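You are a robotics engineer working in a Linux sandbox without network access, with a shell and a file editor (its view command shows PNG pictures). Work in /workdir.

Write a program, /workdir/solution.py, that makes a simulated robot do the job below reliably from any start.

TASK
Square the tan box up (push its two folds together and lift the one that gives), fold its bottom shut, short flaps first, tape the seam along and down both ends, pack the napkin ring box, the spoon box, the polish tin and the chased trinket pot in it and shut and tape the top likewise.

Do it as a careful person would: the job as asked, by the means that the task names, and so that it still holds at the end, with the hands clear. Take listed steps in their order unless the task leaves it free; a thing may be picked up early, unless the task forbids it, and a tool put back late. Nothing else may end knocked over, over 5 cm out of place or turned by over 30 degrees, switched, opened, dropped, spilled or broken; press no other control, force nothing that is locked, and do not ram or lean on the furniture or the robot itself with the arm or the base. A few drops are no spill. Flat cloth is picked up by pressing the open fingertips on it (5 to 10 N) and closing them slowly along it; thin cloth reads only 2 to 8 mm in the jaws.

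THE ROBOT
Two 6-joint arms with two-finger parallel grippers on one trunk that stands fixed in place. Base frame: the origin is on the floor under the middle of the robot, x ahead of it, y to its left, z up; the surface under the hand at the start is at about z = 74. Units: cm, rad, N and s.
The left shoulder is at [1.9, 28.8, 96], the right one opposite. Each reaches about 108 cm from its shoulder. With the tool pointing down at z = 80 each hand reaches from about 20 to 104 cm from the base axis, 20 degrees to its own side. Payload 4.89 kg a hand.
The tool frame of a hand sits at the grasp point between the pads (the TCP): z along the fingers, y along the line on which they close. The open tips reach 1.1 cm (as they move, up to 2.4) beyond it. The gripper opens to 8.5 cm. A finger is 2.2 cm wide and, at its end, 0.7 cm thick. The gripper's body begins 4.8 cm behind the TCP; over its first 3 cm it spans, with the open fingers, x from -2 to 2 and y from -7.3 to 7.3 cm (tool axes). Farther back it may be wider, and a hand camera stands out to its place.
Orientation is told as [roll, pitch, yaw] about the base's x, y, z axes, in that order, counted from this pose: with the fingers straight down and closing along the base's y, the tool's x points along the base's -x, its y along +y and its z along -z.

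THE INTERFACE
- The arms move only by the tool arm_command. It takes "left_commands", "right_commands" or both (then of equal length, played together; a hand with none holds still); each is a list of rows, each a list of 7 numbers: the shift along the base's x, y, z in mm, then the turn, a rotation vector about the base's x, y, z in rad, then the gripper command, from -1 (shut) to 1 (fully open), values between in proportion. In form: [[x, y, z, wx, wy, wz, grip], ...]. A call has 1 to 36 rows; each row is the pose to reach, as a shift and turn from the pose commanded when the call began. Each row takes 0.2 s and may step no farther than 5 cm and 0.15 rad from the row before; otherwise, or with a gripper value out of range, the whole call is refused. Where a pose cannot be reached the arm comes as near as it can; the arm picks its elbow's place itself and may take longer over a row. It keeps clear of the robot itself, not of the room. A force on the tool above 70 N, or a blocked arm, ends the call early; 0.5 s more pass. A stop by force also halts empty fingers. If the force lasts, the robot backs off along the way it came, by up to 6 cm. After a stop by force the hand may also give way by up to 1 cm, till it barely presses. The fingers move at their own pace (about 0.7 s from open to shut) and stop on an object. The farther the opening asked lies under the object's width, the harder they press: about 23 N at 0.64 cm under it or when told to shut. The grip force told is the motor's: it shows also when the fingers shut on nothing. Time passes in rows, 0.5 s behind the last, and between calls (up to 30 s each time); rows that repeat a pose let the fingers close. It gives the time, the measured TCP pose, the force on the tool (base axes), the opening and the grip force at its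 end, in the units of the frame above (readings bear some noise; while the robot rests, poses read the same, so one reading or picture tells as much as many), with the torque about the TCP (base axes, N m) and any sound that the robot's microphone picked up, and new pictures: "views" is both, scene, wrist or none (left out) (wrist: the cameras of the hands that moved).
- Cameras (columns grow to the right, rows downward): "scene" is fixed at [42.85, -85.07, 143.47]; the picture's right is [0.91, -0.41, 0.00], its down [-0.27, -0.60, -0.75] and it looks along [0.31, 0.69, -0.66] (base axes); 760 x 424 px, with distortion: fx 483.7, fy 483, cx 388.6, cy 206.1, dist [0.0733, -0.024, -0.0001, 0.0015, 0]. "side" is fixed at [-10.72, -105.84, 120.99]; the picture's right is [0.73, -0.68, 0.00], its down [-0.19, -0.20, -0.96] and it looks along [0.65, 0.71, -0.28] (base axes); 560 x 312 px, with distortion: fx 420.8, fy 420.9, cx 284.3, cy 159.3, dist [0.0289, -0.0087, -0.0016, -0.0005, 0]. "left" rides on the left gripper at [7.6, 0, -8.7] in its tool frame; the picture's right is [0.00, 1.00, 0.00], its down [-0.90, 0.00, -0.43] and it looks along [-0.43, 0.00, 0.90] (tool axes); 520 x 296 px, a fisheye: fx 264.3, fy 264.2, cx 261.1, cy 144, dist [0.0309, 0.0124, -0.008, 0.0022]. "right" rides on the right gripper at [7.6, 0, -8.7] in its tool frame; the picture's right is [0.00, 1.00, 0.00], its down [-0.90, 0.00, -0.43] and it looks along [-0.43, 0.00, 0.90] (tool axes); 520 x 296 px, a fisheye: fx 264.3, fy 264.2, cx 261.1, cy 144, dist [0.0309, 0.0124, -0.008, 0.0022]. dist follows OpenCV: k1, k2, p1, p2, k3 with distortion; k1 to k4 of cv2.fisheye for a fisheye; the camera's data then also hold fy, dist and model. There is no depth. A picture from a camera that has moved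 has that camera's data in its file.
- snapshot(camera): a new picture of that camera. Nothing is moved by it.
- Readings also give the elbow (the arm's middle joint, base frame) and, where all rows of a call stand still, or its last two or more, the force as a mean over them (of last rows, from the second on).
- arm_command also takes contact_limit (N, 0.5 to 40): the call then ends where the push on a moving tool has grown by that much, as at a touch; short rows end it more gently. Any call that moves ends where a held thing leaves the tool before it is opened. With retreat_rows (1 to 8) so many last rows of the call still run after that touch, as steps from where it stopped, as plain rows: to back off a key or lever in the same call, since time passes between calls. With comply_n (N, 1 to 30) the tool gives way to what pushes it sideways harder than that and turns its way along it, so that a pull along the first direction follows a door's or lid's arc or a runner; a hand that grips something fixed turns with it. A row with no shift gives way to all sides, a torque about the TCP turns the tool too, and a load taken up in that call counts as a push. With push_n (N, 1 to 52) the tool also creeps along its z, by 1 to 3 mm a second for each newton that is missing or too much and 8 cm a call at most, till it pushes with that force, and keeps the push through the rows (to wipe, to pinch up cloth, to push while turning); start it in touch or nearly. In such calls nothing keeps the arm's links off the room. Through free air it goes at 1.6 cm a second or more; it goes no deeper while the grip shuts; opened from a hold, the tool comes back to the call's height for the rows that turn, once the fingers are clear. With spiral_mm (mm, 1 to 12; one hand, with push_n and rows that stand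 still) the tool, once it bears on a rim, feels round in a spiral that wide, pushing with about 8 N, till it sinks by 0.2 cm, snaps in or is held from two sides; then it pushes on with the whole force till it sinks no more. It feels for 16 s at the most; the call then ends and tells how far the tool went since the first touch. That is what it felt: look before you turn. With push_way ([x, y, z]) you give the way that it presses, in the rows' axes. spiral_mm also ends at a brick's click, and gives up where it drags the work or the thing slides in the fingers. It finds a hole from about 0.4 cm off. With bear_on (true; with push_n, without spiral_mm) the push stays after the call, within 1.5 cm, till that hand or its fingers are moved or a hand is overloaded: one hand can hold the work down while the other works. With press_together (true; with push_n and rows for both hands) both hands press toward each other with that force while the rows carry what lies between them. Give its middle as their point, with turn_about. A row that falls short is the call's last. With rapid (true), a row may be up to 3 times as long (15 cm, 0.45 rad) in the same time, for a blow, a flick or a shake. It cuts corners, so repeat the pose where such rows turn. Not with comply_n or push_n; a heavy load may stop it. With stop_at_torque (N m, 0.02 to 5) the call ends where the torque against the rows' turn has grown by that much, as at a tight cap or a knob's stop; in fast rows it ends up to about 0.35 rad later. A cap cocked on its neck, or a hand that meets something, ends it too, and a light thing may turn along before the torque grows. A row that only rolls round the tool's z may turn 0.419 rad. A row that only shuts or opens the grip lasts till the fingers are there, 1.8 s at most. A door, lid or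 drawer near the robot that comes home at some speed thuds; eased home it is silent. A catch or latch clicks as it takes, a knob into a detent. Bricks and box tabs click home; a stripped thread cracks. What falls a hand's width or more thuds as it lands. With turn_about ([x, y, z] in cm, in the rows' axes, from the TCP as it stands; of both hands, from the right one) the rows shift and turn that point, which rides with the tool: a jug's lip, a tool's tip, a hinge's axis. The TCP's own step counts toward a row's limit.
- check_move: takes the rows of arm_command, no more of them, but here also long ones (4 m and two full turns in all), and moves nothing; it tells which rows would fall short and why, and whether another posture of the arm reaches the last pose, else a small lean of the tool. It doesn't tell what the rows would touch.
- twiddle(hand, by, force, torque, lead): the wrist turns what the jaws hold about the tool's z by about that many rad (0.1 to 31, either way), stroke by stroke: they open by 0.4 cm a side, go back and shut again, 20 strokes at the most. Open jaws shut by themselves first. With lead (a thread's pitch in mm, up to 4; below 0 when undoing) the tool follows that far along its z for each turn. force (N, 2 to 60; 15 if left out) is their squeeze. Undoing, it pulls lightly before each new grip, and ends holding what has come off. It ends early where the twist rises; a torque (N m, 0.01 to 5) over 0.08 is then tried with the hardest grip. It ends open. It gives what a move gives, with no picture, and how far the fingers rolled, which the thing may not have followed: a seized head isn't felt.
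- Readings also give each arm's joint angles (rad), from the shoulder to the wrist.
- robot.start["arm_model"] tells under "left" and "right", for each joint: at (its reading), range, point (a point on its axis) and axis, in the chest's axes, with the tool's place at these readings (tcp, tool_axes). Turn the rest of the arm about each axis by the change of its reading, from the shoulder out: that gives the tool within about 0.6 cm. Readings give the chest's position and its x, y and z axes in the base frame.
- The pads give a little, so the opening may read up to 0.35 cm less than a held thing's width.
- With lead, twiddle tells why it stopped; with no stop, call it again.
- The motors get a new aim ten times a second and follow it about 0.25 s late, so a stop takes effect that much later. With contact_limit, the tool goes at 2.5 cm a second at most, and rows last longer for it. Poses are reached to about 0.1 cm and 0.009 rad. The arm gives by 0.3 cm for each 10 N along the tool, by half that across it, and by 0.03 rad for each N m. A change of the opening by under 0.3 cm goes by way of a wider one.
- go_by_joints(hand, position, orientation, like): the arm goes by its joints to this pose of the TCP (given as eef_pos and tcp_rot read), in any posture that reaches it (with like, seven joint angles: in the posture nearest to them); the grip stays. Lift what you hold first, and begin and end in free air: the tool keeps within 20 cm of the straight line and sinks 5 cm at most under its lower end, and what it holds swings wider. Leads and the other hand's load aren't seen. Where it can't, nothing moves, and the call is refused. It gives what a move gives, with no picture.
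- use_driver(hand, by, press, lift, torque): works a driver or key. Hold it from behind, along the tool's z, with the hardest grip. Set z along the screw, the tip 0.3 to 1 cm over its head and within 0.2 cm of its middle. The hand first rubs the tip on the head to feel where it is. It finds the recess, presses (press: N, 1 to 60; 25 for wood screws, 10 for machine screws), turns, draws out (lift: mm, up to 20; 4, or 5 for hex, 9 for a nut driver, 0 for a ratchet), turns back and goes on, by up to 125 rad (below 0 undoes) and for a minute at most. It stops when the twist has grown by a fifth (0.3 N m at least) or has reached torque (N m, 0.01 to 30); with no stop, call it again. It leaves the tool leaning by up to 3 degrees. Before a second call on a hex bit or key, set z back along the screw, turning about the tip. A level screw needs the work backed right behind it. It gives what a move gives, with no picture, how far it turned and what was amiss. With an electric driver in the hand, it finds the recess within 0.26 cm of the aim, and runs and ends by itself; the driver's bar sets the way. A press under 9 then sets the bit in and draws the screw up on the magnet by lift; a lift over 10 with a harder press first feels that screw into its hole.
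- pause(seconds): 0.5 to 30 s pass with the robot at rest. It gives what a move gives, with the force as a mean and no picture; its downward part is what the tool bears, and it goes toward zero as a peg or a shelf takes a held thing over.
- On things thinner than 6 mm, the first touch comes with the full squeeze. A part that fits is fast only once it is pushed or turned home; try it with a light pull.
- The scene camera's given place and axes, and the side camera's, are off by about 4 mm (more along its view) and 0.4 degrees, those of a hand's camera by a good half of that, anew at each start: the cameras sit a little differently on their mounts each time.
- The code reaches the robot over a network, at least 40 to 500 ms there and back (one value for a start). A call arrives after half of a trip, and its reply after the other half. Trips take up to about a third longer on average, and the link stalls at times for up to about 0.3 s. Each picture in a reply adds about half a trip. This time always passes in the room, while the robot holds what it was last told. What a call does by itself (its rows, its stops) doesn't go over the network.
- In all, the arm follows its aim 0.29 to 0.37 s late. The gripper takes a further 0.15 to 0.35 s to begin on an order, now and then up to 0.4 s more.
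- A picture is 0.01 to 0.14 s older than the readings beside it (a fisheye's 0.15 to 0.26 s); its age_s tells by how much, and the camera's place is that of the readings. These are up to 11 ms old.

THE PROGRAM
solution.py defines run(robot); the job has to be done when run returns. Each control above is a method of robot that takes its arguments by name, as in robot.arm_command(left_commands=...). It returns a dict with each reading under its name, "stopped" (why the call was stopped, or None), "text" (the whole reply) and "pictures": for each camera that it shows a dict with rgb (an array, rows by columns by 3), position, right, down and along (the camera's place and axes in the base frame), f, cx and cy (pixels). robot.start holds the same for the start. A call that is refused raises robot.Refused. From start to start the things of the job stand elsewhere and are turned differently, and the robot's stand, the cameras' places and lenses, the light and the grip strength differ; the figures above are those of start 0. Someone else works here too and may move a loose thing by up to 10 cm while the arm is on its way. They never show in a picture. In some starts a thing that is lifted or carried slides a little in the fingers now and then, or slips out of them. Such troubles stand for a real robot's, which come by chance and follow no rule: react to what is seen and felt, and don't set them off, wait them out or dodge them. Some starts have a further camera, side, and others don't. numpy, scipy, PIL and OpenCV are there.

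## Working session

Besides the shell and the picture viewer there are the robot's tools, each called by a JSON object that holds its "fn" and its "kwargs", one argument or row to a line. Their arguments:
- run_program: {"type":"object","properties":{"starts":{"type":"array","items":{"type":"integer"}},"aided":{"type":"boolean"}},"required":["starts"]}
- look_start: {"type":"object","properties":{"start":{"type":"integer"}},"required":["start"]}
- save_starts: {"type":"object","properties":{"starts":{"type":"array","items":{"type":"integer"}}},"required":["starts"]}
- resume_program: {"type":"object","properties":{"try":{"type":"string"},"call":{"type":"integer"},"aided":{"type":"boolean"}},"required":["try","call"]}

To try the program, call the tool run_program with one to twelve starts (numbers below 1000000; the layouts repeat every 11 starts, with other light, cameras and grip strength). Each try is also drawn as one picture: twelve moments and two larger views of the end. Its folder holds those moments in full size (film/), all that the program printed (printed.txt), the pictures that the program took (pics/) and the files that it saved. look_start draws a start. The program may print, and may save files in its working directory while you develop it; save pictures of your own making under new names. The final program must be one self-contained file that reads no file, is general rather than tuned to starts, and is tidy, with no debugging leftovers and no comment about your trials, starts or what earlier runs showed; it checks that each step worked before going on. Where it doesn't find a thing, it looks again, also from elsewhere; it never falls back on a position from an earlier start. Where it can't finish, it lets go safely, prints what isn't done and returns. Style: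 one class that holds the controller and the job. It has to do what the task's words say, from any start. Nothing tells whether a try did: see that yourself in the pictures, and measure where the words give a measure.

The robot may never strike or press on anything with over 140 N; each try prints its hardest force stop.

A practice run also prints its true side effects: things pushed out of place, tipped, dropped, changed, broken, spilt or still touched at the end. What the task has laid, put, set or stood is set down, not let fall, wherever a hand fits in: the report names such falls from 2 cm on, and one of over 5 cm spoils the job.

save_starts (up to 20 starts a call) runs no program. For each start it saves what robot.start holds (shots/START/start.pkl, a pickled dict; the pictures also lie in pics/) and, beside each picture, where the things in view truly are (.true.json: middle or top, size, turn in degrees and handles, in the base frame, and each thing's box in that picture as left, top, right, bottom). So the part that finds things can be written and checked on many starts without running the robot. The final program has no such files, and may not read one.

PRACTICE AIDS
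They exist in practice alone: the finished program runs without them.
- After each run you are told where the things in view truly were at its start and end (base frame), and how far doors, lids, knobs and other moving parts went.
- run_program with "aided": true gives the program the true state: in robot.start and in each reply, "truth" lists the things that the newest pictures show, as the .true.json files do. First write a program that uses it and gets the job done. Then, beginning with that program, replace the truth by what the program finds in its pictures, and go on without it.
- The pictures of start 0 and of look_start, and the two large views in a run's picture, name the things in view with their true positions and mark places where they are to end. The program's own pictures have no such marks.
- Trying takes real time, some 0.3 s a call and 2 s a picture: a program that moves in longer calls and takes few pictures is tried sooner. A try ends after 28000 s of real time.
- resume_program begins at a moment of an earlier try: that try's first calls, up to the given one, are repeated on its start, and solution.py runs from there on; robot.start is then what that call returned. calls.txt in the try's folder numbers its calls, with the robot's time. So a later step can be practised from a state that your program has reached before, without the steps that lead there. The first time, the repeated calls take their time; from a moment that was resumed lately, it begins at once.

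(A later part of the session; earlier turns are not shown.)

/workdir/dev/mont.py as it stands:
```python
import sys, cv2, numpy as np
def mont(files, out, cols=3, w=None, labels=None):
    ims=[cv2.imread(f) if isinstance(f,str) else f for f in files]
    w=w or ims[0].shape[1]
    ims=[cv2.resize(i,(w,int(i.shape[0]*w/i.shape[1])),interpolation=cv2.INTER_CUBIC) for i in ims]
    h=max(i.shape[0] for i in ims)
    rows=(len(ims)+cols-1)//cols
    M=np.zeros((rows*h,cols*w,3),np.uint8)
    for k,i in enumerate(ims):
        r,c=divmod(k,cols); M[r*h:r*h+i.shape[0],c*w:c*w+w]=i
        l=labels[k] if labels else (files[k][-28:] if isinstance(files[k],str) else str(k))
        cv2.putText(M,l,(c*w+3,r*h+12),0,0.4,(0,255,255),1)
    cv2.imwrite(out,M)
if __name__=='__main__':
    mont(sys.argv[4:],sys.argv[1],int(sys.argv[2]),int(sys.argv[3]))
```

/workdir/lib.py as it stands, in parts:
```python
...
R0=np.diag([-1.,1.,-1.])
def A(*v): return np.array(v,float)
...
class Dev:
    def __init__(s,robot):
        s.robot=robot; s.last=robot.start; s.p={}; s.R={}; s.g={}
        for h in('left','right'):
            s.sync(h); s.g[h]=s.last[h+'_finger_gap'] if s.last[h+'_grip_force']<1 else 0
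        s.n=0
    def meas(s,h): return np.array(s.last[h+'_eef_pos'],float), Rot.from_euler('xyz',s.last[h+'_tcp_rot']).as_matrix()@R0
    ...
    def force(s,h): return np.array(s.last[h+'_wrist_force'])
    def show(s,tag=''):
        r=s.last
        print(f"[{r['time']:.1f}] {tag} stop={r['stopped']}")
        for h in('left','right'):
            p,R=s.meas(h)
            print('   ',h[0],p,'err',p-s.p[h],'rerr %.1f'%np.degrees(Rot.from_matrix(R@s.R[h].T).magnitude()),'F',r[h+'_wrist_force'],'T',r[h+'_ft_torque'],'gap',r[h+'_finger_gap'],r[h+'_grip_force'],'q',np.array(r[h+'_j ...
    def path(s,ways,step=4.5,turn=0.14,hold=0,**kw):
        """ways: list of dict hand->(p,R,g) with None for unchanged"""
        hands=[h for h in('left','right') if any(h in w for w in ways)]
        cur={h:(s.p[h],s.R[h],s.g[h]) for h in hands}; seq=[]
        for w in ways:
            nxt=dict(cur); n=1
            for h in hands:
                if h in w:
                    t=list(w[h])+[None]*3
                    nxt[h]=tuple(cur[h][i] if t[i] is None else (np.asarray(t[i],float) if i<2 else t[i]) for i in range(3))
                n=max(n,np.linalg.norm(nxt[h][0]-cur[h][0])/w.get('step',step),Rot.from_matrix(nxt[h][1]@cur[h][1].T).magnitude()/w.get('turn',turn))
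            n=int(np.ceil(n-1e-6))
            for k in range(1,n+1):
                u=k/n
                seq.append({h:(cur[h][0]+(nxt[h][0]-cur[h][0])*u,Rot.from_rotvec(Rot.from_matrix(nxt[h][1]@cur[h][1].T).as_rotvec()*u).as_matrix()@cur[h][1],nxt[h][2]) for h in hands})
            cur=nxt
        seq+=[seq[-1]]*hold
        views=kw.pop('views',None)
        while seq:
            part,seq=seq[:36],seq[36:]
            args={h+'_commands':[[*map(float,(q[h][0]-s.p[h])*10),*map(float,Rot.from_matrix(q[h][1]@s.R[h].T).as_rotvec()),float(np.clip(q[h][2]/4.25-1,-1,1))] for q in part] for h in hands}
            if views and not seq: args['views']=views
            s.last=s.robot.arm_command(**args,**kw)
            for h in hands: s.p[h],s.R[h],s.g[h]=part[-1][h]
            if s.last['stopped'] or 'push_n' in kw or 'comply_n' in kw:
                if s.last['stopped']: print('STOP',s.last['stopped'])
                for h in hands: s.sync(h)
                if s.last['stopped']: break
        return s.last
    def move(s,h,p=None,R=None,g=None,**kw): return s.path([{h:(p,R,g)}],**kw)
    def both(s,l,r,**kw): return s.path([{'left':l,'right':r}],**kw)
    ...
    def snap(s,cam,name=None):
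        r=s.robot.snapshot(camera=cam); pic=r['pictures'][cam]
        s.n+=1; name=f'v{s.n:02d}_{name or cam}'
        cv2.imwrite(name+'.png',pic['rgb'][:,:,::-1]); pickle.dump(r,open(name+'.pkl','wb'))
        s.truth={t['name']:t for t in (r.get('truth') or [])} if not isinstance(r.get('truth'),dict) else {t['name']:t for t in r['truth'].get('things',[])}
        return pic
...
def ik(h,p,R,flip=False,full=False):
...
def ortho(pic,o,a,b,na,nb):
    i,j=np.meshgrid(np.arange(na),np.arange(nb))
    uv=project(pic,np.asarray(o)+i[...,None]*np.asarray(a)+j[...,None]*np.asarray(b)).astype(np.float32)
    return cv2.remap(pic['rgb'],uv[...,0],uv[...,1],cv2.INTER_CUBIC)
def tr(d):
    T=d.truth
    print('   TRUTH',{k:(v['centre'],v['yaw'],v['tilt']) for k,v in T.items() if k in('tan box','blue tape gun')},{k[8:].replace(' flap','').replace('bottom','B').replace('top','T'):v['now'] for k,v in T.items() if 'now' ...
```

View /workdir/dev/m.png

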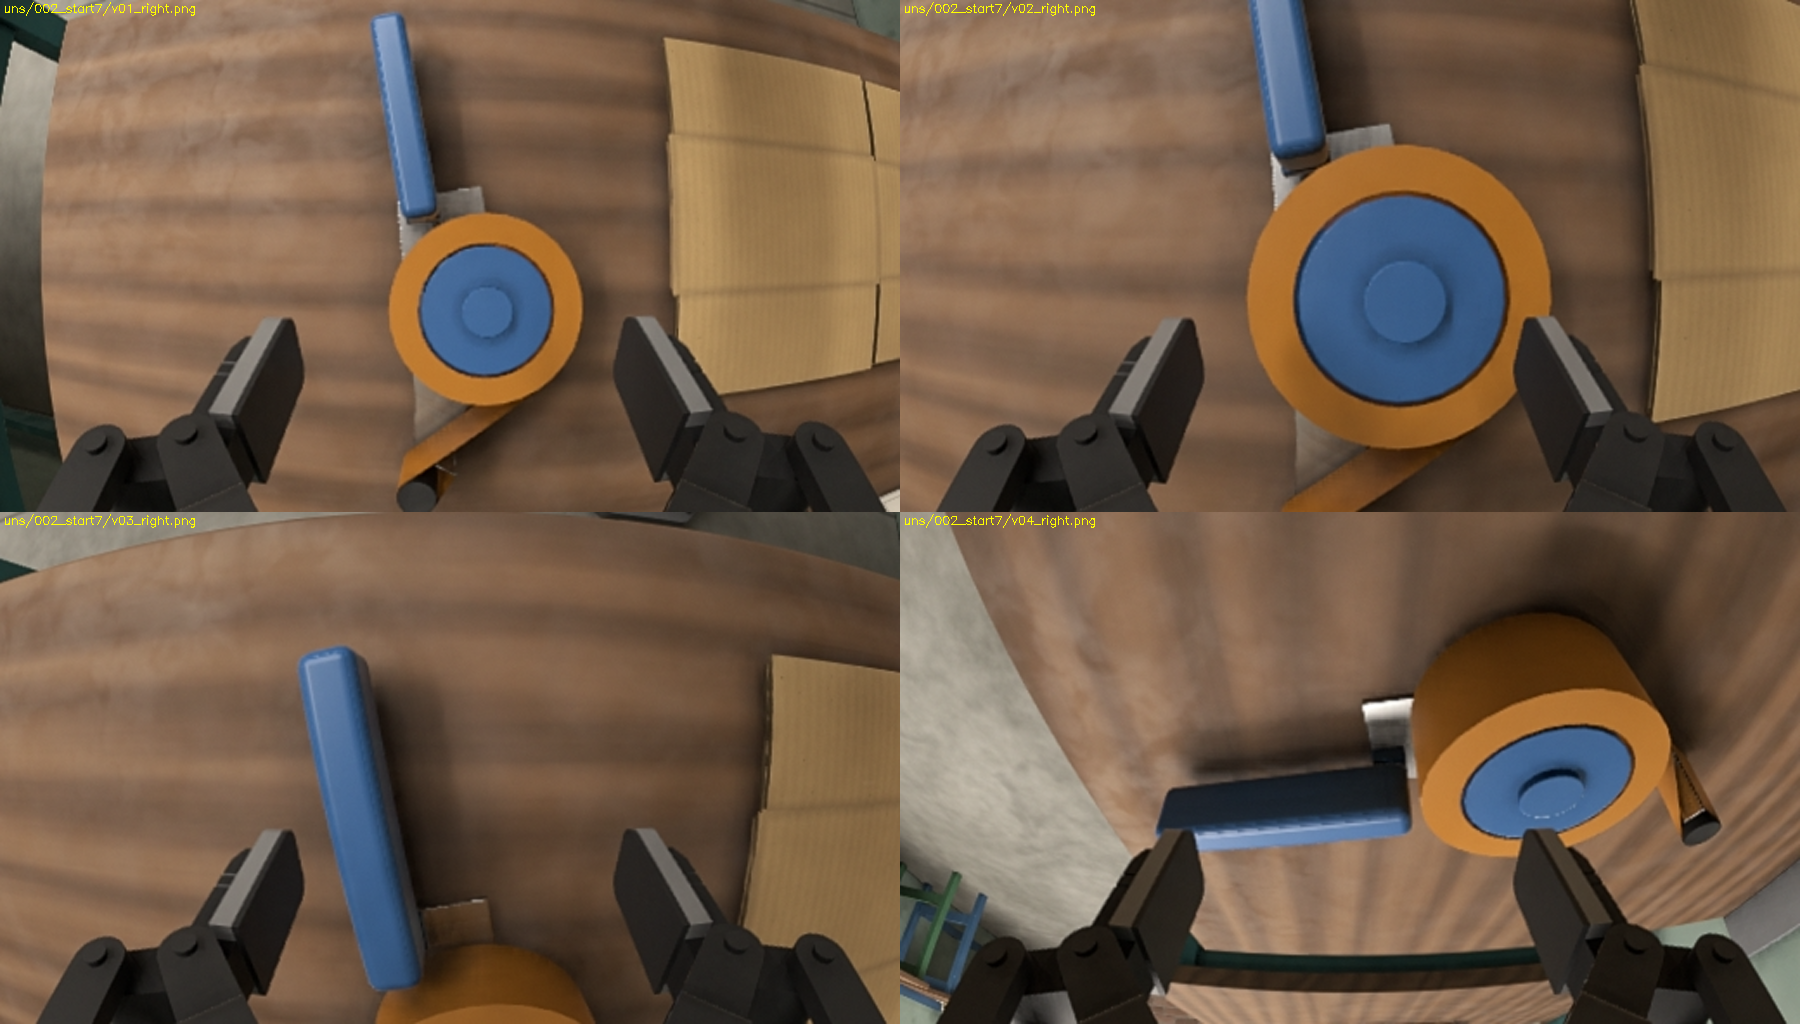

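```bash
cd /workdir; python3 - <<'E'
from lib import *
print(ik('right',[74.72,-45.23,81.27],Rot.from_euler('xyz',[-0.009,-0.401,2.997]).as_matrix()@R0),[-0.234, 0.859, 0.0, 1.14, 1.599, 1.597, 3.06])
print(pickle.load(open(f'runs/002_start7/v01_right.pkl','rb')).keys())
import sys; sys.path.insert(0,'dev')
from mont import mont
L=[]
for s in (11,1,13,3,4,5,6,7,19,9,10):
    r=pickle.load(open(f'shots/{s}/start.pkl','rb'))
    im=ortho(r['pictures']['scene'],A(130,60,74),-Y/5,-X/5,760,420)[:,:,::-1].copy()
    for x in range(50,131,10): cv2.line(im,(0,(130-x)*5),(760,(130-x)*5),(255,255,255) if x==100 else (120,120,120),1)
    for y in range(-90,61,10): cv2.line(im,((60-y)*5,0),((60-y)*5,420),(255,255,255) if y==0 else (120,120,120),1)
    L.append(im)
mont(L,'dev/m.png',3,660)
E
```

```text
[-0.23  0.86  0.    1.14  1.6   1.6   3.06] [-0.234, 0.859, 0.0, 1.14, 1.599, 1.597, 3.06]
dict_keys(['stopped', 'text', 'taken', 'truth', 'pictures'])
```

View /workdir/dev/m.png

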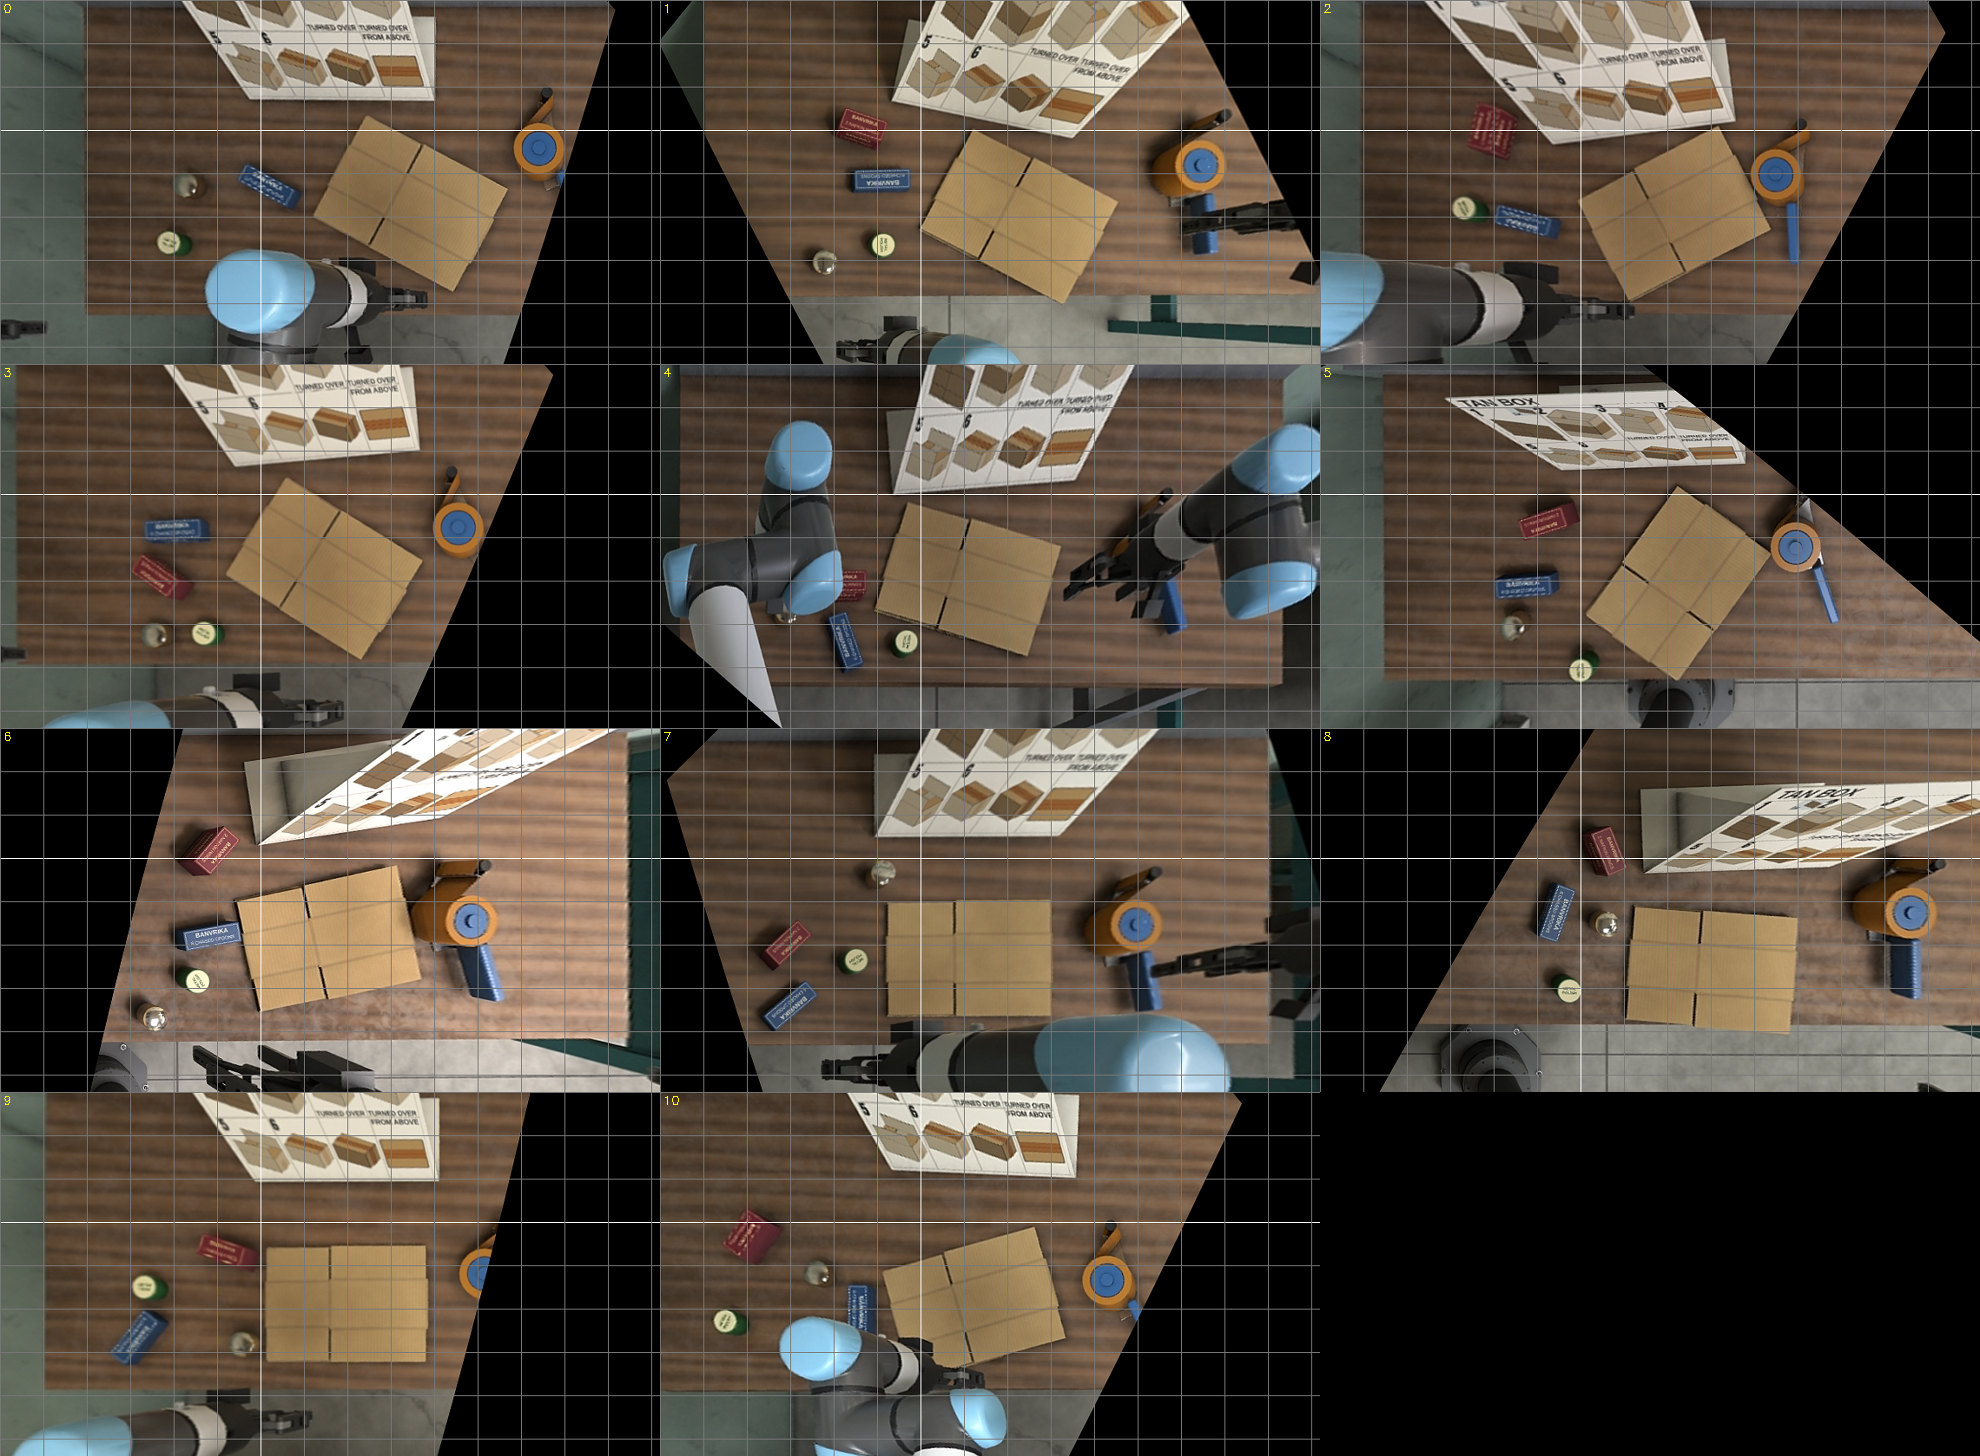

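{"fn": "run_program", "kwargs": {
  "starts": [7],
  "aided": true
}}

```text
start 7: the program ran to its end; ended at 35 s after 21 calls; force stops 0; side effects: none; picture: runs/003_start7/film.png
truly, at the start (base frame, cm): tan box middle [76.5, -2.5, 74.2], turned -90.0 degrees; napkin ring box middle [79.1, 32.4, 76.2], turned 133.0 degrees; tan box inside top [71.5, -2.5, 81.8], turned -90.0 degrees; spoon box middle [65.6, 31.2, 75.3], turned 130.0 degrees; polish tin middle [75.6, 16.8, 75.5], turned 123.0 degrees; chased trinket pot middle [95.1, 10.9, 75.9], turned -151.0 degrees; tan box right bottom flap middle [67.5, -21.0, 74.4], turned to -0.0 degrees (shut 90.0, open 0.0); tan box back bottom flap middle [67.1, -17.5, 75.1], turned to 0.0 degrees (shut 90.0, open 0.0); tan box right wall middle [76.5, -21.0, 74.4], turned to 2.0 degrees (shut 90.0, open 0.0); tan box back wall middle [76.5, -17.5, 75.1], turned to 178.0 degrees (shut 90.0, open 0.0); tan box right top flap middle [85.5, -21.0, 74.4], turned to -0.0 degrees (shut 90.0, open 0.0); blue tape gun middle [78.9, -43.6, 76.9], turned 10.0 degrees; tan box back top flap middle [85.9, -17.5, 75.1], turned to 0.0 degrees (shut 90.0, open 0.0); tan box front bottom flap middle [67.1, -2.5, 74.2], turned to 0.0 degrees (shut 90.0, open 0.0); tan box left bottom flap middle [67.5, 1.0, 74.8], turned to 0.0 degrees (shut 90.0, open 0.0); tan box left wall middle [76.5, 1.0, 74.8], turned to 2.0 degrees (shut 90.0, open 0.0)
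truly, at the end (base frame, cm): tan box middle [76.5, -2.5, 74.2], turned -90.0 degrees; napkin ring box middle [79.1, 32.4, 76.2], turned 133.0 degrees; tan box inside top [71.5, -2.5, 81.8], turned -90.0 degrees; spoon box middle [65.6, 31.2, 75.3], turned 130.0 degrees; polish tin middle [75.6, 16.8, 75.5], turned 123.0 degrees; chased trinket pot middle [95.1, 10.9, 75.9], turned -151.0 degrees; tan box left wall middle [76.5, 1.0, 74.8], turned to 2.0 degrees (shut 90.0, open 0.0); tan box right wall middle [76.5, -21.0, 74.4], turned to 2.0 degrees (shut 90.0, open 0.0); blue tape gun middle [78.9, -43.6, 76.9], turned 10.0 degrees; tan box left top flap middle [85.5, 1.0, 74.8], turned to 0.0 degrees (shut 90.0, open 0.0); tan box left bottom flap middle [67.5, 1.0, 74.8], turned to 0.0 degrees (shut 90.0, open 0.0); tan box right top flap middle [85.5, -21.0, 74.4], turned to -0.0 degrees (shut 90.0, open 0.0); tan box back wall middle [76.5, -17.5, 75.1], turned to 178.0 degrees (shut 90.0, open 0.0); tan box right bottom flap middle [67.5, -21.0, 74.4], turned to -0.0 degrees (shut 90.0, open 0.0); tan box front top flap middle [85.9, -2.5, 74.2], turned to 0.0 degrees (shut 90.0, open 0.0); tan box front bottom flap middle [67.1, -2.5, 74.2], turned to 0.0 degrees (shut 90.0, open 0.0)
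truly, parts that move: tan box right bottom flap turns from 90 (shut) to 0 (open) degrees: -0 at the start, -0 to -0 on the way, -0 at the end; tan box back bottom flap turns from 90 (shut) to 0 (open) degrees: 0 at the start, 0 to 0 on the way, 0 at the end; tan box right wall turns from 90 (shut) to 0 (open) degrees: 2 at the start, 2 to 2 on the way, 2 at the end; tan box back wall turns from 90 (shut) to 0 (open) degrees: 178 at the start, 178 to 178 on the way, 178 at the end; tan box right top flap turns from 90 (shut) to 0 (open) degrees: -0 at the start, -0 to -0 on the way, -0 at the end; tan box back top flap turns from 90 (shut) to 0 (open) degrees: 0 at the start, 0 to 0 on the way, 0 at the end; tan box front bottom flap turns from 90 (shut) to 0 (open) degrees: 0 at the start, 0 to 0 on the way, 0 at the end; tan box left bottom flap turns from 90 (shut) to 0 (open) degrees: 0 at the start, 0 to 0 on the way, 0 at the end
 -1.61]
STOP stopped in row 7 (left hand): the force on the tool changed by as much as was asked; the commanded pose now lies on the row's line, as far along as the tool got
[30.9]  stop=stopped in row 7 (left hand): the force on the tool changed by as much as was asked; the commanded pose now lies on the row's line, as far along as the tool got
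    l [76.55 10.91 76.18] err [0. 0. 0.] rerr 0.0 F [-0.1, 0.3, 1.0] T [0.01, -0.01, -0.03] gap 6.04 0.3 q [ 0.08  0.88  0.    1.43  2.35  1.05 -1.48]
    r [ 76.7  -31.37  77.46] err [ 0.2   0.13 -0.04] rerr 0.2 F [1.1, 0.1, 0.6] T [0.0, 0.04, -0.02] gap 6.05 0.1 q [-0.04  0.78  0.    1.48  2.25  1.57 -1.61]
time: 30.9
left_eef_pos: [76.55, 10.91, 76.18]
left_tcp_rot: [0.0, -0.522, -1.569]
left_wrist_force: [-0.1, 0.3, 1.0]
left_ft_torque: [0.01, -0.01, -0.03]
left_finger_gap: 6.04
left_grip_force: 0.3
left_joint angles: [0.079, 0.881, 0.0, 1.426, 2.353, 1.051, -1.478]
left_elbow: [38.72, 38.9, 123.1]
right_eef_pos: [76.7, -31.37, 77.46]
right_tcp_rot: [0.002, -0.002, 1.571]
right_wrist_force: [1.1, 0.1, 0.6]
right_ft_torque: [0.0, 0.04, -0.02]
right_finger_gap: 6.05
right_grip_force: 0.1
right_joint angles: [-0.04, 0.777, 0.0, 1.475, 2.25, 1.569, -1.611]
right_elbow: [35.63, -42.25, 126.35]
left joints allow a turn about the tool's z of: [1.571, -4.538]
chest position: [0.01, 0.02, 95.99]
chest axes: [[1.0, 0.0, 0.0], [0.0, 1.0, 0.0], [0.0, 0.0, 1.0]]
stopped in row 7 (left hand): the force on the tool changed by as much as was asked; the commanded pose now lies on the row's line, as far along as the tool got
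STOP stopped in row 8 (right hand): the force on the tool changed by as much as was asked; the commanded pose now lies on the row's line, as far along as the tool got
[33.2]  stop=stopped in row 8 (right hand): the force on the tool changed by as much as was asked; the commanded pose now lies on the row's line, as far along as the tool got
    l [76.55 10.91 76.18] err [0. 0. 0.] rerr 0.1 F [-0.3, 0.5, 0.6] T [0.03, -0.03, -0.02] gap 6.04 0.0 q [ 0.08  0.88  0.    1.43  2.35  1.05 -1.48]
    r [ 76.73 -31.44  75.88] err [0. 0. 0.] rerr 0.0 F [0.0, 0.7, 0.2] T [-0.02, -0.02, -0.01] gap 6.05 0.5 q [-0.04  0.8   0.    1.48  2.28  1.57 -1.61]
   TRUTH {'tan box': ([76.5, -2.5, 74.2], -90.0, 0), 'blue tape gun': ([78.9, -43.6, 76.9], 10.0, 0)} {'left wall': 2.0, 'right wall': 2.0, 'left T': 0.0, 'left B': 0.0, 'right T': -0.0, 'back wall': 178.0, 'right B': -0.0, 'front T': 0.0, 'front B': 0.0}
46.94267153739929
```

```bash
cd /workdir; python3 dev/mont.py dev/m.png 2 980 runs/003_start7/v0[1-6]*.png; python3 dev/mont.py dev/m2.png 3 600 runs/003_start7/v0[7-9]*.png; tail -5 runs/003_start7/calls.txt
```

```text
17 30.9 s arm_command
18 33.2 s arm_command
19 33.5 s snapshot
20 33.9 s snapshot
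21 34.3 s snapshot
```

View /workdir/dev/m.png

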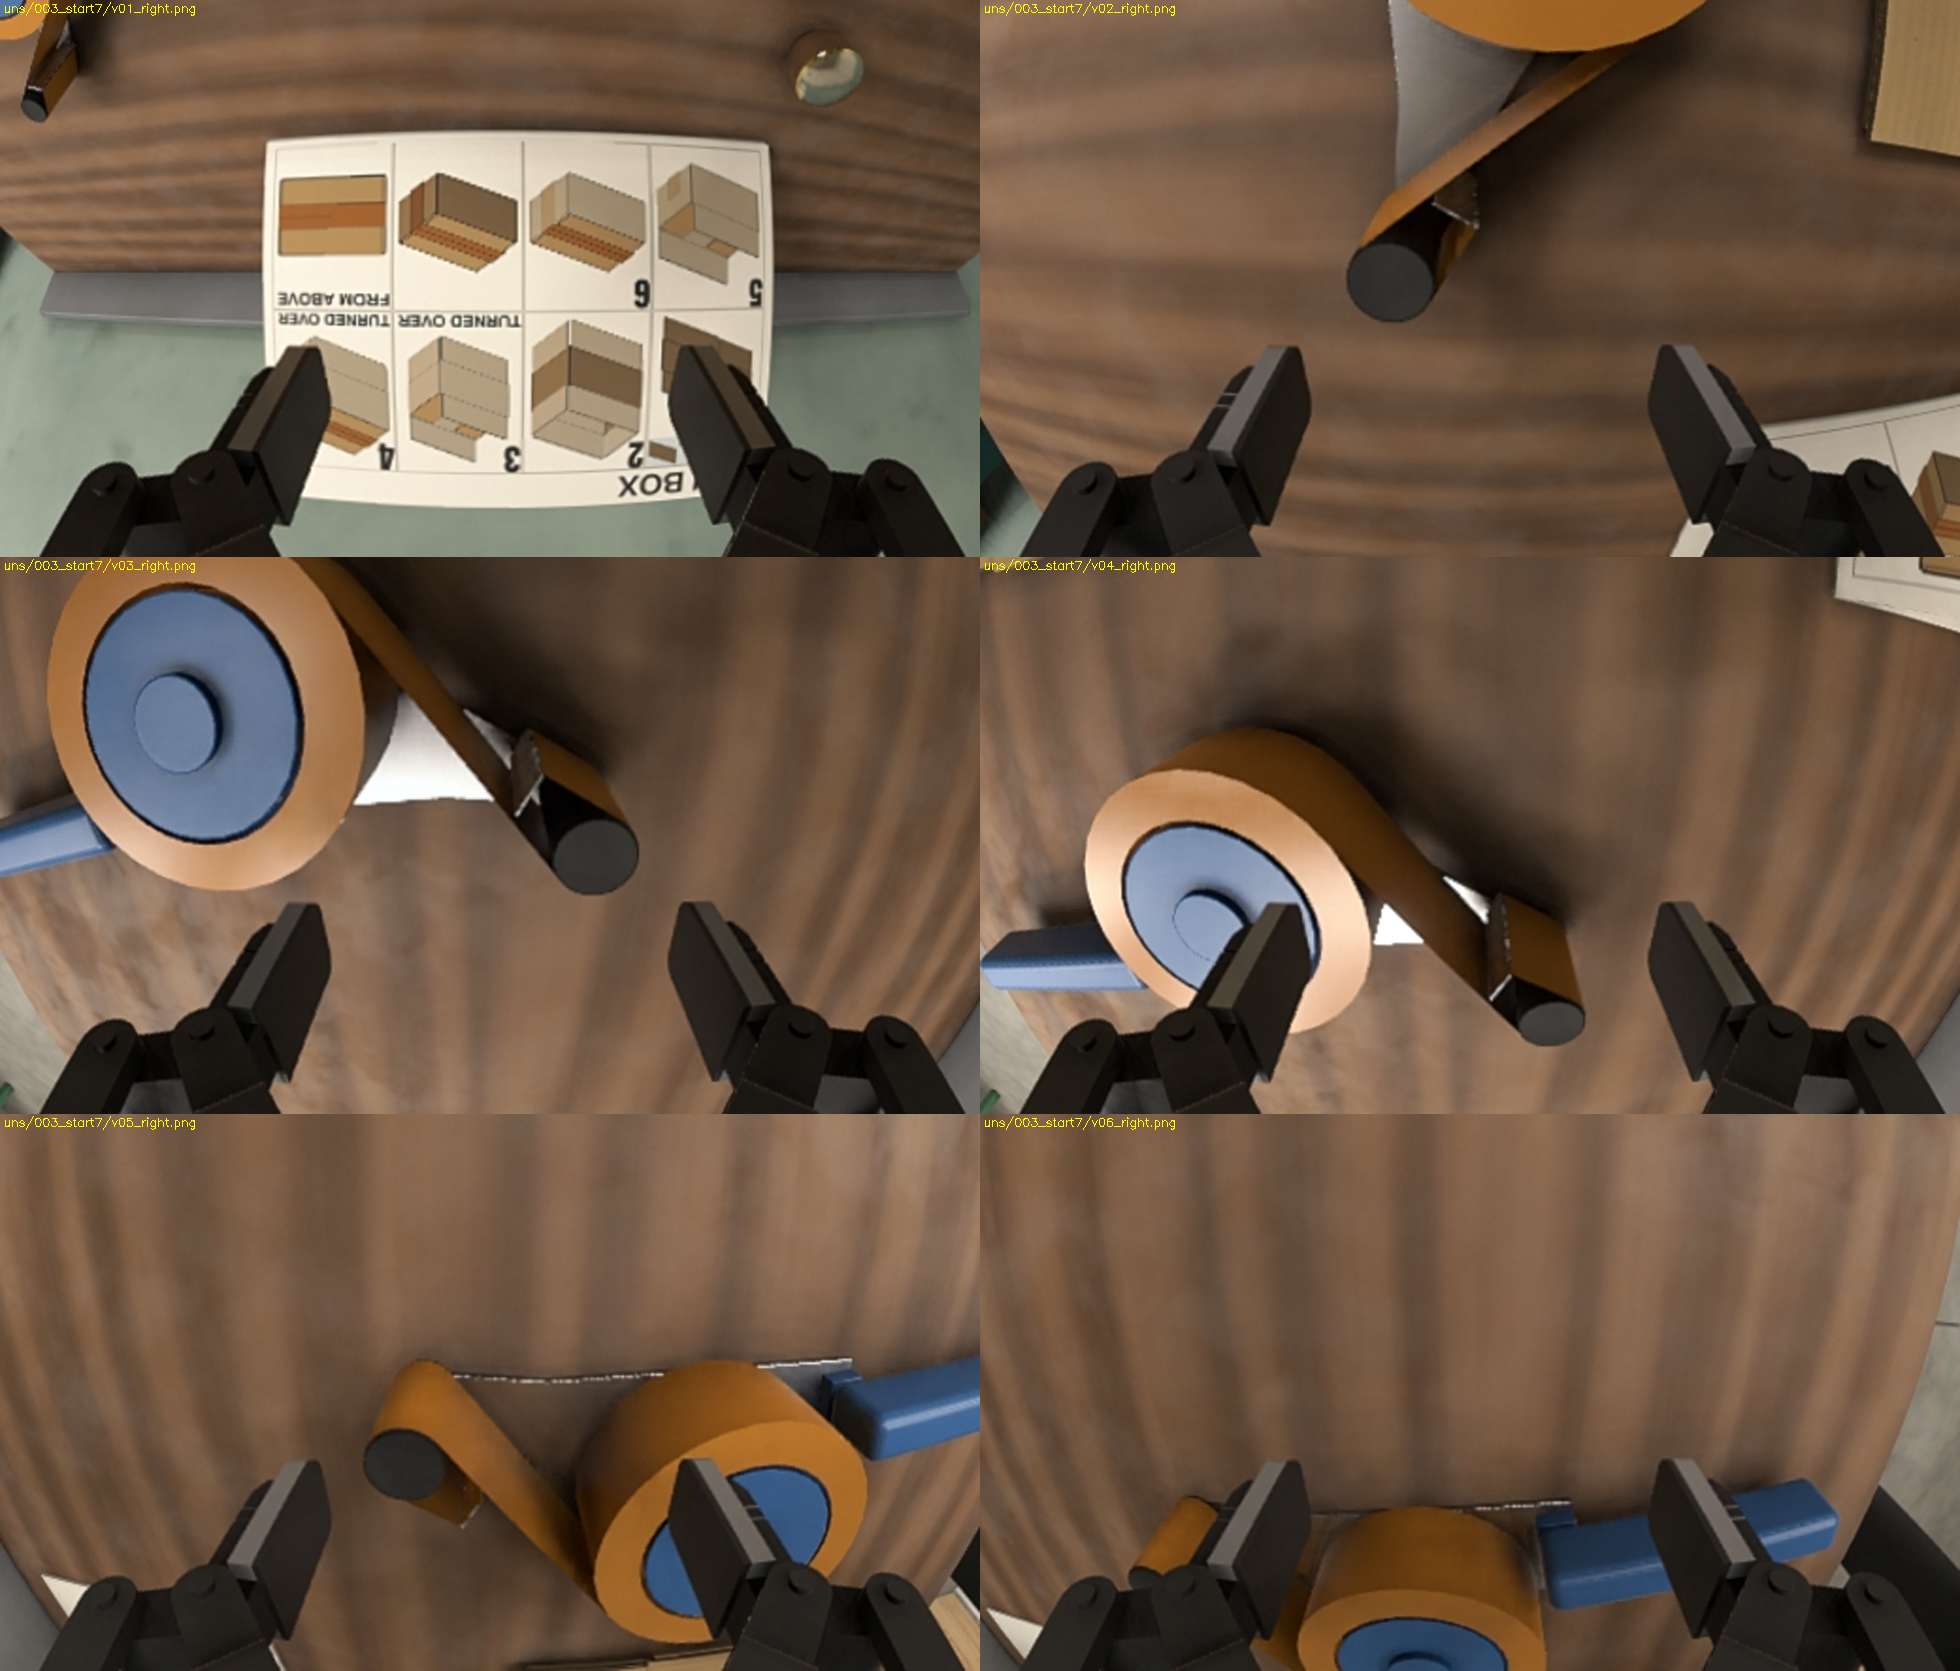

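View /workdir/dev/m2.png

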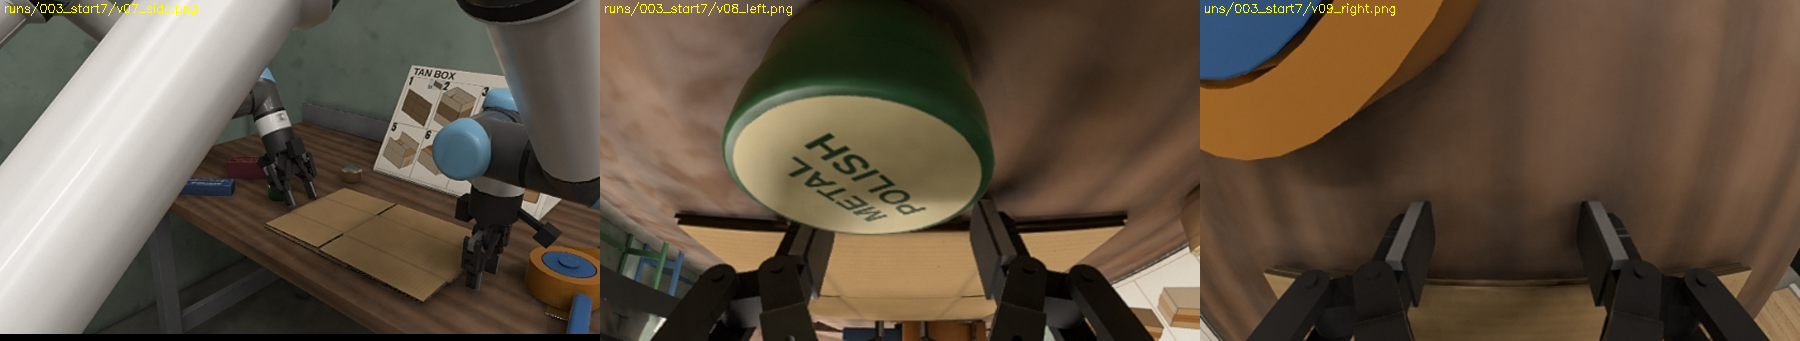

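```bash
cd /workdir; python3 - <<'E'
import re
s=open('lib.py').read()
s=s.replace("""if s.last['stopped']: print('STOP',s.last['stopped'])""","""if s.last['stopped']: print('STOP',s.last['stopped'][:90])
""").replace("""stop={r['stopped']}")""","""",[l for l in r['text'].split('\\n')[1:] if not l.startswith(('left_','right_','chest','left joints','right joints','stopped in'))])""").replace("def show(s,tag=''):","def show(s,tag='',hands=('left','right')):").replace("""        for h in('left','right'):
            p,R=s.meas(h)""","""        for h in hands:
            p,R=s.meas(h)""").replace("'F',r[h+'_wrist_force']","'F',r.get(h+'_mean force',r[h+'_wrist_force'])")
open('lib.py','w').write(s)
E
cat > solution.py <<'E'
import sys
sys.path.insert(0,'/workdir')
from lib import *
def run(robot):
    t0=time.time()
    d=Dev(robot)
    d.both((A(76.5,10.3,76.15),),(A(76.5,-30.0,75.85),),step=.3); d.show()
    for a in (10,20,40,65,90):
        W=[]
        for b in np.linspace(a-(10 if a<30 else 20 if a<50 else 25),a,6)[1:]:
            b=np.radians(b)
            W.append({'right':(A(76.5,-13.5-15*np.cos(b)-1.1,75.85+15*np.sin(b)-min(1,b*1.2)),)})
        d.path(W,step=.5,hold=3); d.show(a); d.snap('side'); tr(d)
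    d.move('right',d.p['right']+A(0,-3,0),step=.5,hold=3);  d.show(); d.snap('side'); tr(d)
    d.move('right',d.p['right']+A(0,-4,-1),step=.5,hold=3);  d.show(); d.snap('side'); tr(d)
    print(time.time()-t0)
E
```

```text
(no output)
```

{"fn": "resume_program", "kwargs": {
  "try": "003_start7",
  "call": 18,
  "aided": true
}}

```text
start 7: the program ran to its end; ended at 62 s after 15 calls; force stops 0; side effects: none; picture: runs/004_start7/film.png
truly, at the start (base frame, cm): tan box middle [76.5, -2.5, 74.2], turned -90.0 degrees; napkin ring box middle [79.1, 32.4, 76.2], turned 133.0 degrees; tan box inside top [71.5, -2.5, 81.8], turned -90.0 degrees; spoon box middle [65.6, 31.2, 75.3], turned 130.0 degrees; polish tin middle [75.6, 16.8, 75.5], turned 123.0 degrees; chased trinket pot middle [95.1, 10.9, 75.9], turned -151.0 degrees; tan box right bottom flap middle [67.5, -21.0, 74.4], turned to -0.0 degrees (shut 90.0, open 0.0); tan box back bottom flap middle [67.1, -17.5, 75.1], turned to 0.0 degrees (shut 90.0, open 0.0); tan box right wall middle [76.5, -21.0, 74.4], turned to 2.0 degrees (shut 90.0, open 0.0); tan box back wall middle [76.5, -17.5, 75.1], turned to 178.0 degrees (shut 90.0, open 0.0); tan box right top flap middle [85.5, -21.0, 74.4], turned to -0.0 degrees (shut 90.0, open 0.0); blue tape gun middle [78.9, -43.6, 76.9], turned 10.0 degrees; tan box back top flap middle [85.9, -17.5, 75.1], turned to 0.0 degrees (shut 90.0, open 0.0); tan box front bottom flap middle [67.1, -2.5, 74.2], turned to 0.0 degrees (shut 90.0, open 0.0); tan box left bottom flap middle [67.5, 1.0, 74.8], turned to 0.0 degrees (shut 90.0, open 0.0); tan box left wall middle [76.5, 1.0, 74.8], turned to 2.0 degrees (shut 90.0, open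 0.0)
truly, at the end (base frame, cm): napkin ring box middle [79.1, 32.4, 76.2], turned 133.0 degrees; tan box inside top [71.6, -2.4, 81.8], turned -90.0 degrees; spoon box middle [65.6, 31.2, 75.3], turned 130.0 degrees; polish tin middle [75.6, 16.8, 75.5], turned 123.0 degrees; chased trinket pot middle [95.1, 10.9, 75.9], turned -151.0 degrees; tan box left wall middle [76.5, 1.1, 74.8], turned to 2.0 degrees (shut 90.0, open 0.0); tan box left bottom flap middle [67.5, 1.1, 74.8], turned to 0.0 degrees (shut 90.0, open 0.0); tan box left top flap middle [85.5, 1.1, 74.8], turned to 0.0 degrees (shut 90.0, open 0.0); tan box back wall middle [76.5, -17.4, 75.1], turned to 178.0 degrees (shut 90.0, open 0.0); tan box right wall middle [76.5, -20.9, 74.4], turned to 2.0 degrees (shut 90.0, open 0.0); tan box front bottom flap middle [67.1, -2.4, 74.2], turned to 0.0 degrees (shut 90.0, open 0.0); tan box front top flap middle [85.9, -2.4, 74.2], turned to 0.0 degrees (shut 90.0, open 0.0); tan box right bottom flap middle [67.5, -20.9, 74.4], turned to -0.0 degrees (shut 90.0, open 0.0); tan box right top flap middle [85.5, -20.9, 74.4], turned to -0.0 degrees (shut 90.0, open 0.0); tan box back bottom flap middle [67.1, -17.4, 75.1], turned to 0.0 degrees (shut 90.0, open 0.0); tan box back top flap middle [85.9, -17.4, 75.1], turned to 0.0 degrees (shut 90.0, open 0.0)
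truly, parts that move: tan box right bottom flap turns from 90 (shut) to 0 (open) degrees: -0 at the start, -0 to -0 on the way, -0 at the end; tan box back bottom flap turns from 90 (shut) to 0 (open) degrees: 0 at the start, 0 to 0 on the way, 0 at the end; tan box right wall turns from 90 (shut) to 0 (open) degrees: 2 at the start, 2 to 2 on the way, 2 at the end; tan box back wall turns from 90 (shut) to 0 (open) degrees: 178 at the start, 178 to 178 on the way, 178 at the end; tan box right top flap turns from 90 (shut) to 0 (open) degrees: -0 at the start, -0 to -0 on the way, -0 at the end; tan box back top flap turns from 90 (shut) to 0 (open) degrees: 0 at the start, 0 to 0 on the way, 0 at the end; tan box front bottom flap turns from 90 (shut) to 0 (open) degrees: 0 at the start, 0 to 0 on the way, 0 at the end; tan box left bottom flap turns from 90 (shut) to 0 (open) degrees: 0 at the start, 0 to 0 on the way, 0 at the end
1  2.1   1.57 -1.54]
   TRUTH {'tan box': ([76.5, -2.4, 74.2], -90.0, 0)} {'left wall': 2.0, 'right wall': 2.0, 'left B': 0.0, 'left T': 0.0, 'back wall': 178.0, 'right B': -0.0, 'right T': -0.0, 'front B': 0.0, 'front T': 0.0, 'back B': 0.0}
[49.7] 65  []
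    l [76.45 10.27 76.18] err [-0.05 -0.03  0.03] rerr 0.0 F [0.0, -0.06, 0.04] T [0.04, -0.01, -0.02] gap 6.05 0.2 q [ 0.09  0.88  0.    1.42  2.36  1.05 -1.47]
    r [ 76.51 -20.9   88.36] err [ 0.01  0.04 -0.08] rerr 0.1 F [0.01, 0.04, -0.02] T [0.02, 0.01, -0.02] gap 6.06 0.1 q [ 0.11  0.68  0.    1.32  2.    1.57 -1.46]
   TRUTH {'tan box': ([76.5, -2.4, 74.2], -90.0, 0)} {'left wall': 2.0, 'left B': 0.0, 'left T': 0.0, 'back wall': 178.0, 'right wall': 2.0, 'front B': 0.0, 'front T': 0.0, 'right B': -0.0, 'right T': -0.0, 'back B': 0.0}
[54.7] 90  []
    l [76.44 10.27 76.17] err [-0.06 -0.03  0.02] rerr 0.0 F [0.02, -0.17, 0.11] T [0.0, 0.03, -0.02] gap 6.05 0.2 q [ 0.09  0.88  0.    1.42  2.36  1.05 -1.47]
    r [ 76.48 -14.64  89.71] err [-0.02 -0.04 -0.14] rerr 0.1 F [0.06, 0.12, -0.01] T [0.01, 0.02, 0.0] gap 6.06 0.1 q [ 0.19  0.72  0.    1.23  1.94  1.57 -1.38]
   TRUTH {'tan box': ([76.5, -2.4, 74.2], -90.0, 0)} {'left wall': 2.0, 'left B': 0.0, 'left T': 0.0, 'back wall': 178.0, 'front B': 0.0, 'front T': 0.0, 'right wall': 2.0, 'back B': 0.0, 'back T': 0.0, 'right B': -0.0}
[57.8]   []
    l [76.44 10.27 76.18] err [-0.06 -0.03  0.03] rerr 0.0 F [0.25, 0.03, -0.13] T [-0.01, -0.01, 0.0] gap 6.05 0.2 q [ 0.09  0.88  0.    1.42  2.36  1.05 -1.47]
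    r [ 76.47 -17.58  89.79] err [-0.03  0.02 -0.06] rerr 0.1 F [-0.06, -0.42, 0.03] T [0.0, 0.04, -0.01] gap 6.06 0.2 q [ 0.15  0.69  0.    1.26  1.96  1.57 -1.42]
   TRUTH {'tan box': ([76.5, -2.4, 74.2], -90.0, 0)} {'left wall': 2.0, 'left B': 0.0, 'left T': 0.0, 'back wall': 178.0, 'right wall': 2.0, 'front B': 0.0, 'front T': 0.0, 'back B': 0.0, 'back T': 0.0, 'right B': -0.0}
[61.5]   []
    l [76.44 10.27 76.18] err [-0.06 -0.03  0.03] rerr 0.0 F [0.17, 0.21, -0.04] T [0.02, 0.01, 0.02] gap 6.05 0.1 q [ 0.09  0.88  0.    1.42  2.36  1.05 -1.47]
    r [ 76.43 -21.45  88.83] err [-0.07  0.15 -0.02] rerr 0.1 F [0.03, 0.0, -0.04] T [-0.01, 0.04, 0.02] gap 5.99 0.0 q [ 0.1   0.67  0.    1.32  2.    1.57 -1.47]
   TRUTH {'tan box': ([76.5, -2.4, 74.2], -90.0, 0)} {'left wall': 2.0, 'left B': 0.0, 'left T': 0.0, 'back wall': 178.0, 'right wall': 2.0, 'front B': 0.0, 'front T': 0.0, 'right B': -0.0, 'right T': -0.0, 'back B': 0.0}
32.50329923629761
```

```bash
cd /workdir; cat > dev/last.sh <<'E'
#!/bin/bash
# usage: last.sh cols width [glob]
d=$(ls -d /workdir/runs/* | tail -1); echo $d; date
python3 /workdir/dev/mont.py /workdir/dev/m.png ${1:-3} ${2:-560} $d/${3:-v*}.png
E
chmod +x dev/last.sh; dev/last.sh; cat $(ls -d runs/*|tail -1)/printed.txt | head -16
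```

```text
/workdir/runs/004_start7
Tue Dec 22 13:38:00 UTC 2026
[35.1]   []
    l [76.44 10.26 76.18] err [-0.06 -0.04  0.03] rerr 0.0 F [0.2, -0.2, 0.1] T [-0.02, 0.03, -0.01] gap 6.05 0.0 q [ 0.09  0.88  0.    1.42  2.36  1.05 -1.47]
    r [ 76.51 -29.99  75.89] err [0.01 0.01 0.04] rerr 0.2 F [0.2, -0.7, 2.2] T [-0.01, -0.05, -0.04] gap 6.06 0.7 q [-0.02  0.8   0.    1.48  2.28  1.57 -1.59]
[37.8] 10  []
    l [76.44 10.27 76.17] err [-0.06 -0.03  0.02] rerr 0.0 F [-0.05, -0.19, 0.05] T [-0.02, 0.02, -0.03] gap 6.05 0.0 q [ 0.09  0.88  0.    1.42  2.36  1.05 -1.47]
    r [ 76.47 -29.36  78.3 ] err [-0.03  0.01  0.05] rerr 0.1 F [0.26, -0.16, 0.23] T [0.0, 0.01, -0.01] gap 6.06 0.0 q [-0.01  0.77  0.    1.47  2.23  1.57 -1.58]
   TRUTH {'tan box': ([76.5, -2.4, 74.2], -90.0, 0), 'blue tape gun': ([78.9, -43.6, 76.9], 10.0, 0)} {'left wall': 2.0, 'right wall': 2.0, 'back wall': 178.0, 'left B': 0.0, 'right B': -0.0, 'left T': 0.0, 'back B': 0.0, 'back T': 0.0, 'front B': 0.0}
[40.8] 20  []
    l [76.45 10.27 76.17] err [-0.05 -0.03  0.02] rerr 0.0 F [0.0, -0.09, -0.01] T [0.02, -0.02, 0.02] gap 6.05 0.1 q [ 0.09  0.88  0.    1.42  2.36  1.05 -1.47]
    r [ 76.52 -28.72  80.62] err [ 0.02 -0.02  0.06] rerr 0.1 F [0.12, -0.1, 0.15] T [-0.01, 0.01, -0.01] gap 6.06 0.1 q [-0.    0.74  0.    1.45  2.19  1.57 -1.57]
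   TRUTH {'tan box': ([76.5, -2.4, 74.2], -90.0, 0), 'blue tape gun': ([78.9, -43.6, 76.9], 10.0, 0)} {'left wall': 2.0, 'right wall': 2.0, 'back wall': 178.0, 'left B': 0.0, 'left T': 0.0, 'right T': -0.0, 'right B': -0.0, 'back T': 0.0, 'back B': 0.0}
[44.7] 40  []
    l [76.44 10.27 76.18] err [-0.06 -0.03  0.03] rerr 0.0 F [0.04, 0.08, 0.13] T [-0.04, -0.01, -0.02] gap 6.05 0.0 q [ 0.09  0.88  0.    1.42  2.36  1.05 -1.47]
    r [ 76.49 -26.11  84.76] err [-0.01 -0.02  0.11] rerr 0.1 F [0.16, 0.17, 0.0] T [-0.01, -0.03, -0.03] gap 6.06 0.2 q [ 0.04  0.69  0.    1.41  2.1   1.57 -1.54]
   TRUTH {'tan box': ([76.5, -2.4, 74.2], -90.0, 0)} {'left wall': 2.0, 'right wall': 2.0, 'left B': 0.0, 'left T': 0.0, 'back wall': 178.0, 'right B': -0.0, 'right T': -0.0, 'front B': 0.0, 'front T': 0.0, 'back B': 0.0}
[49.7] 65  []
```

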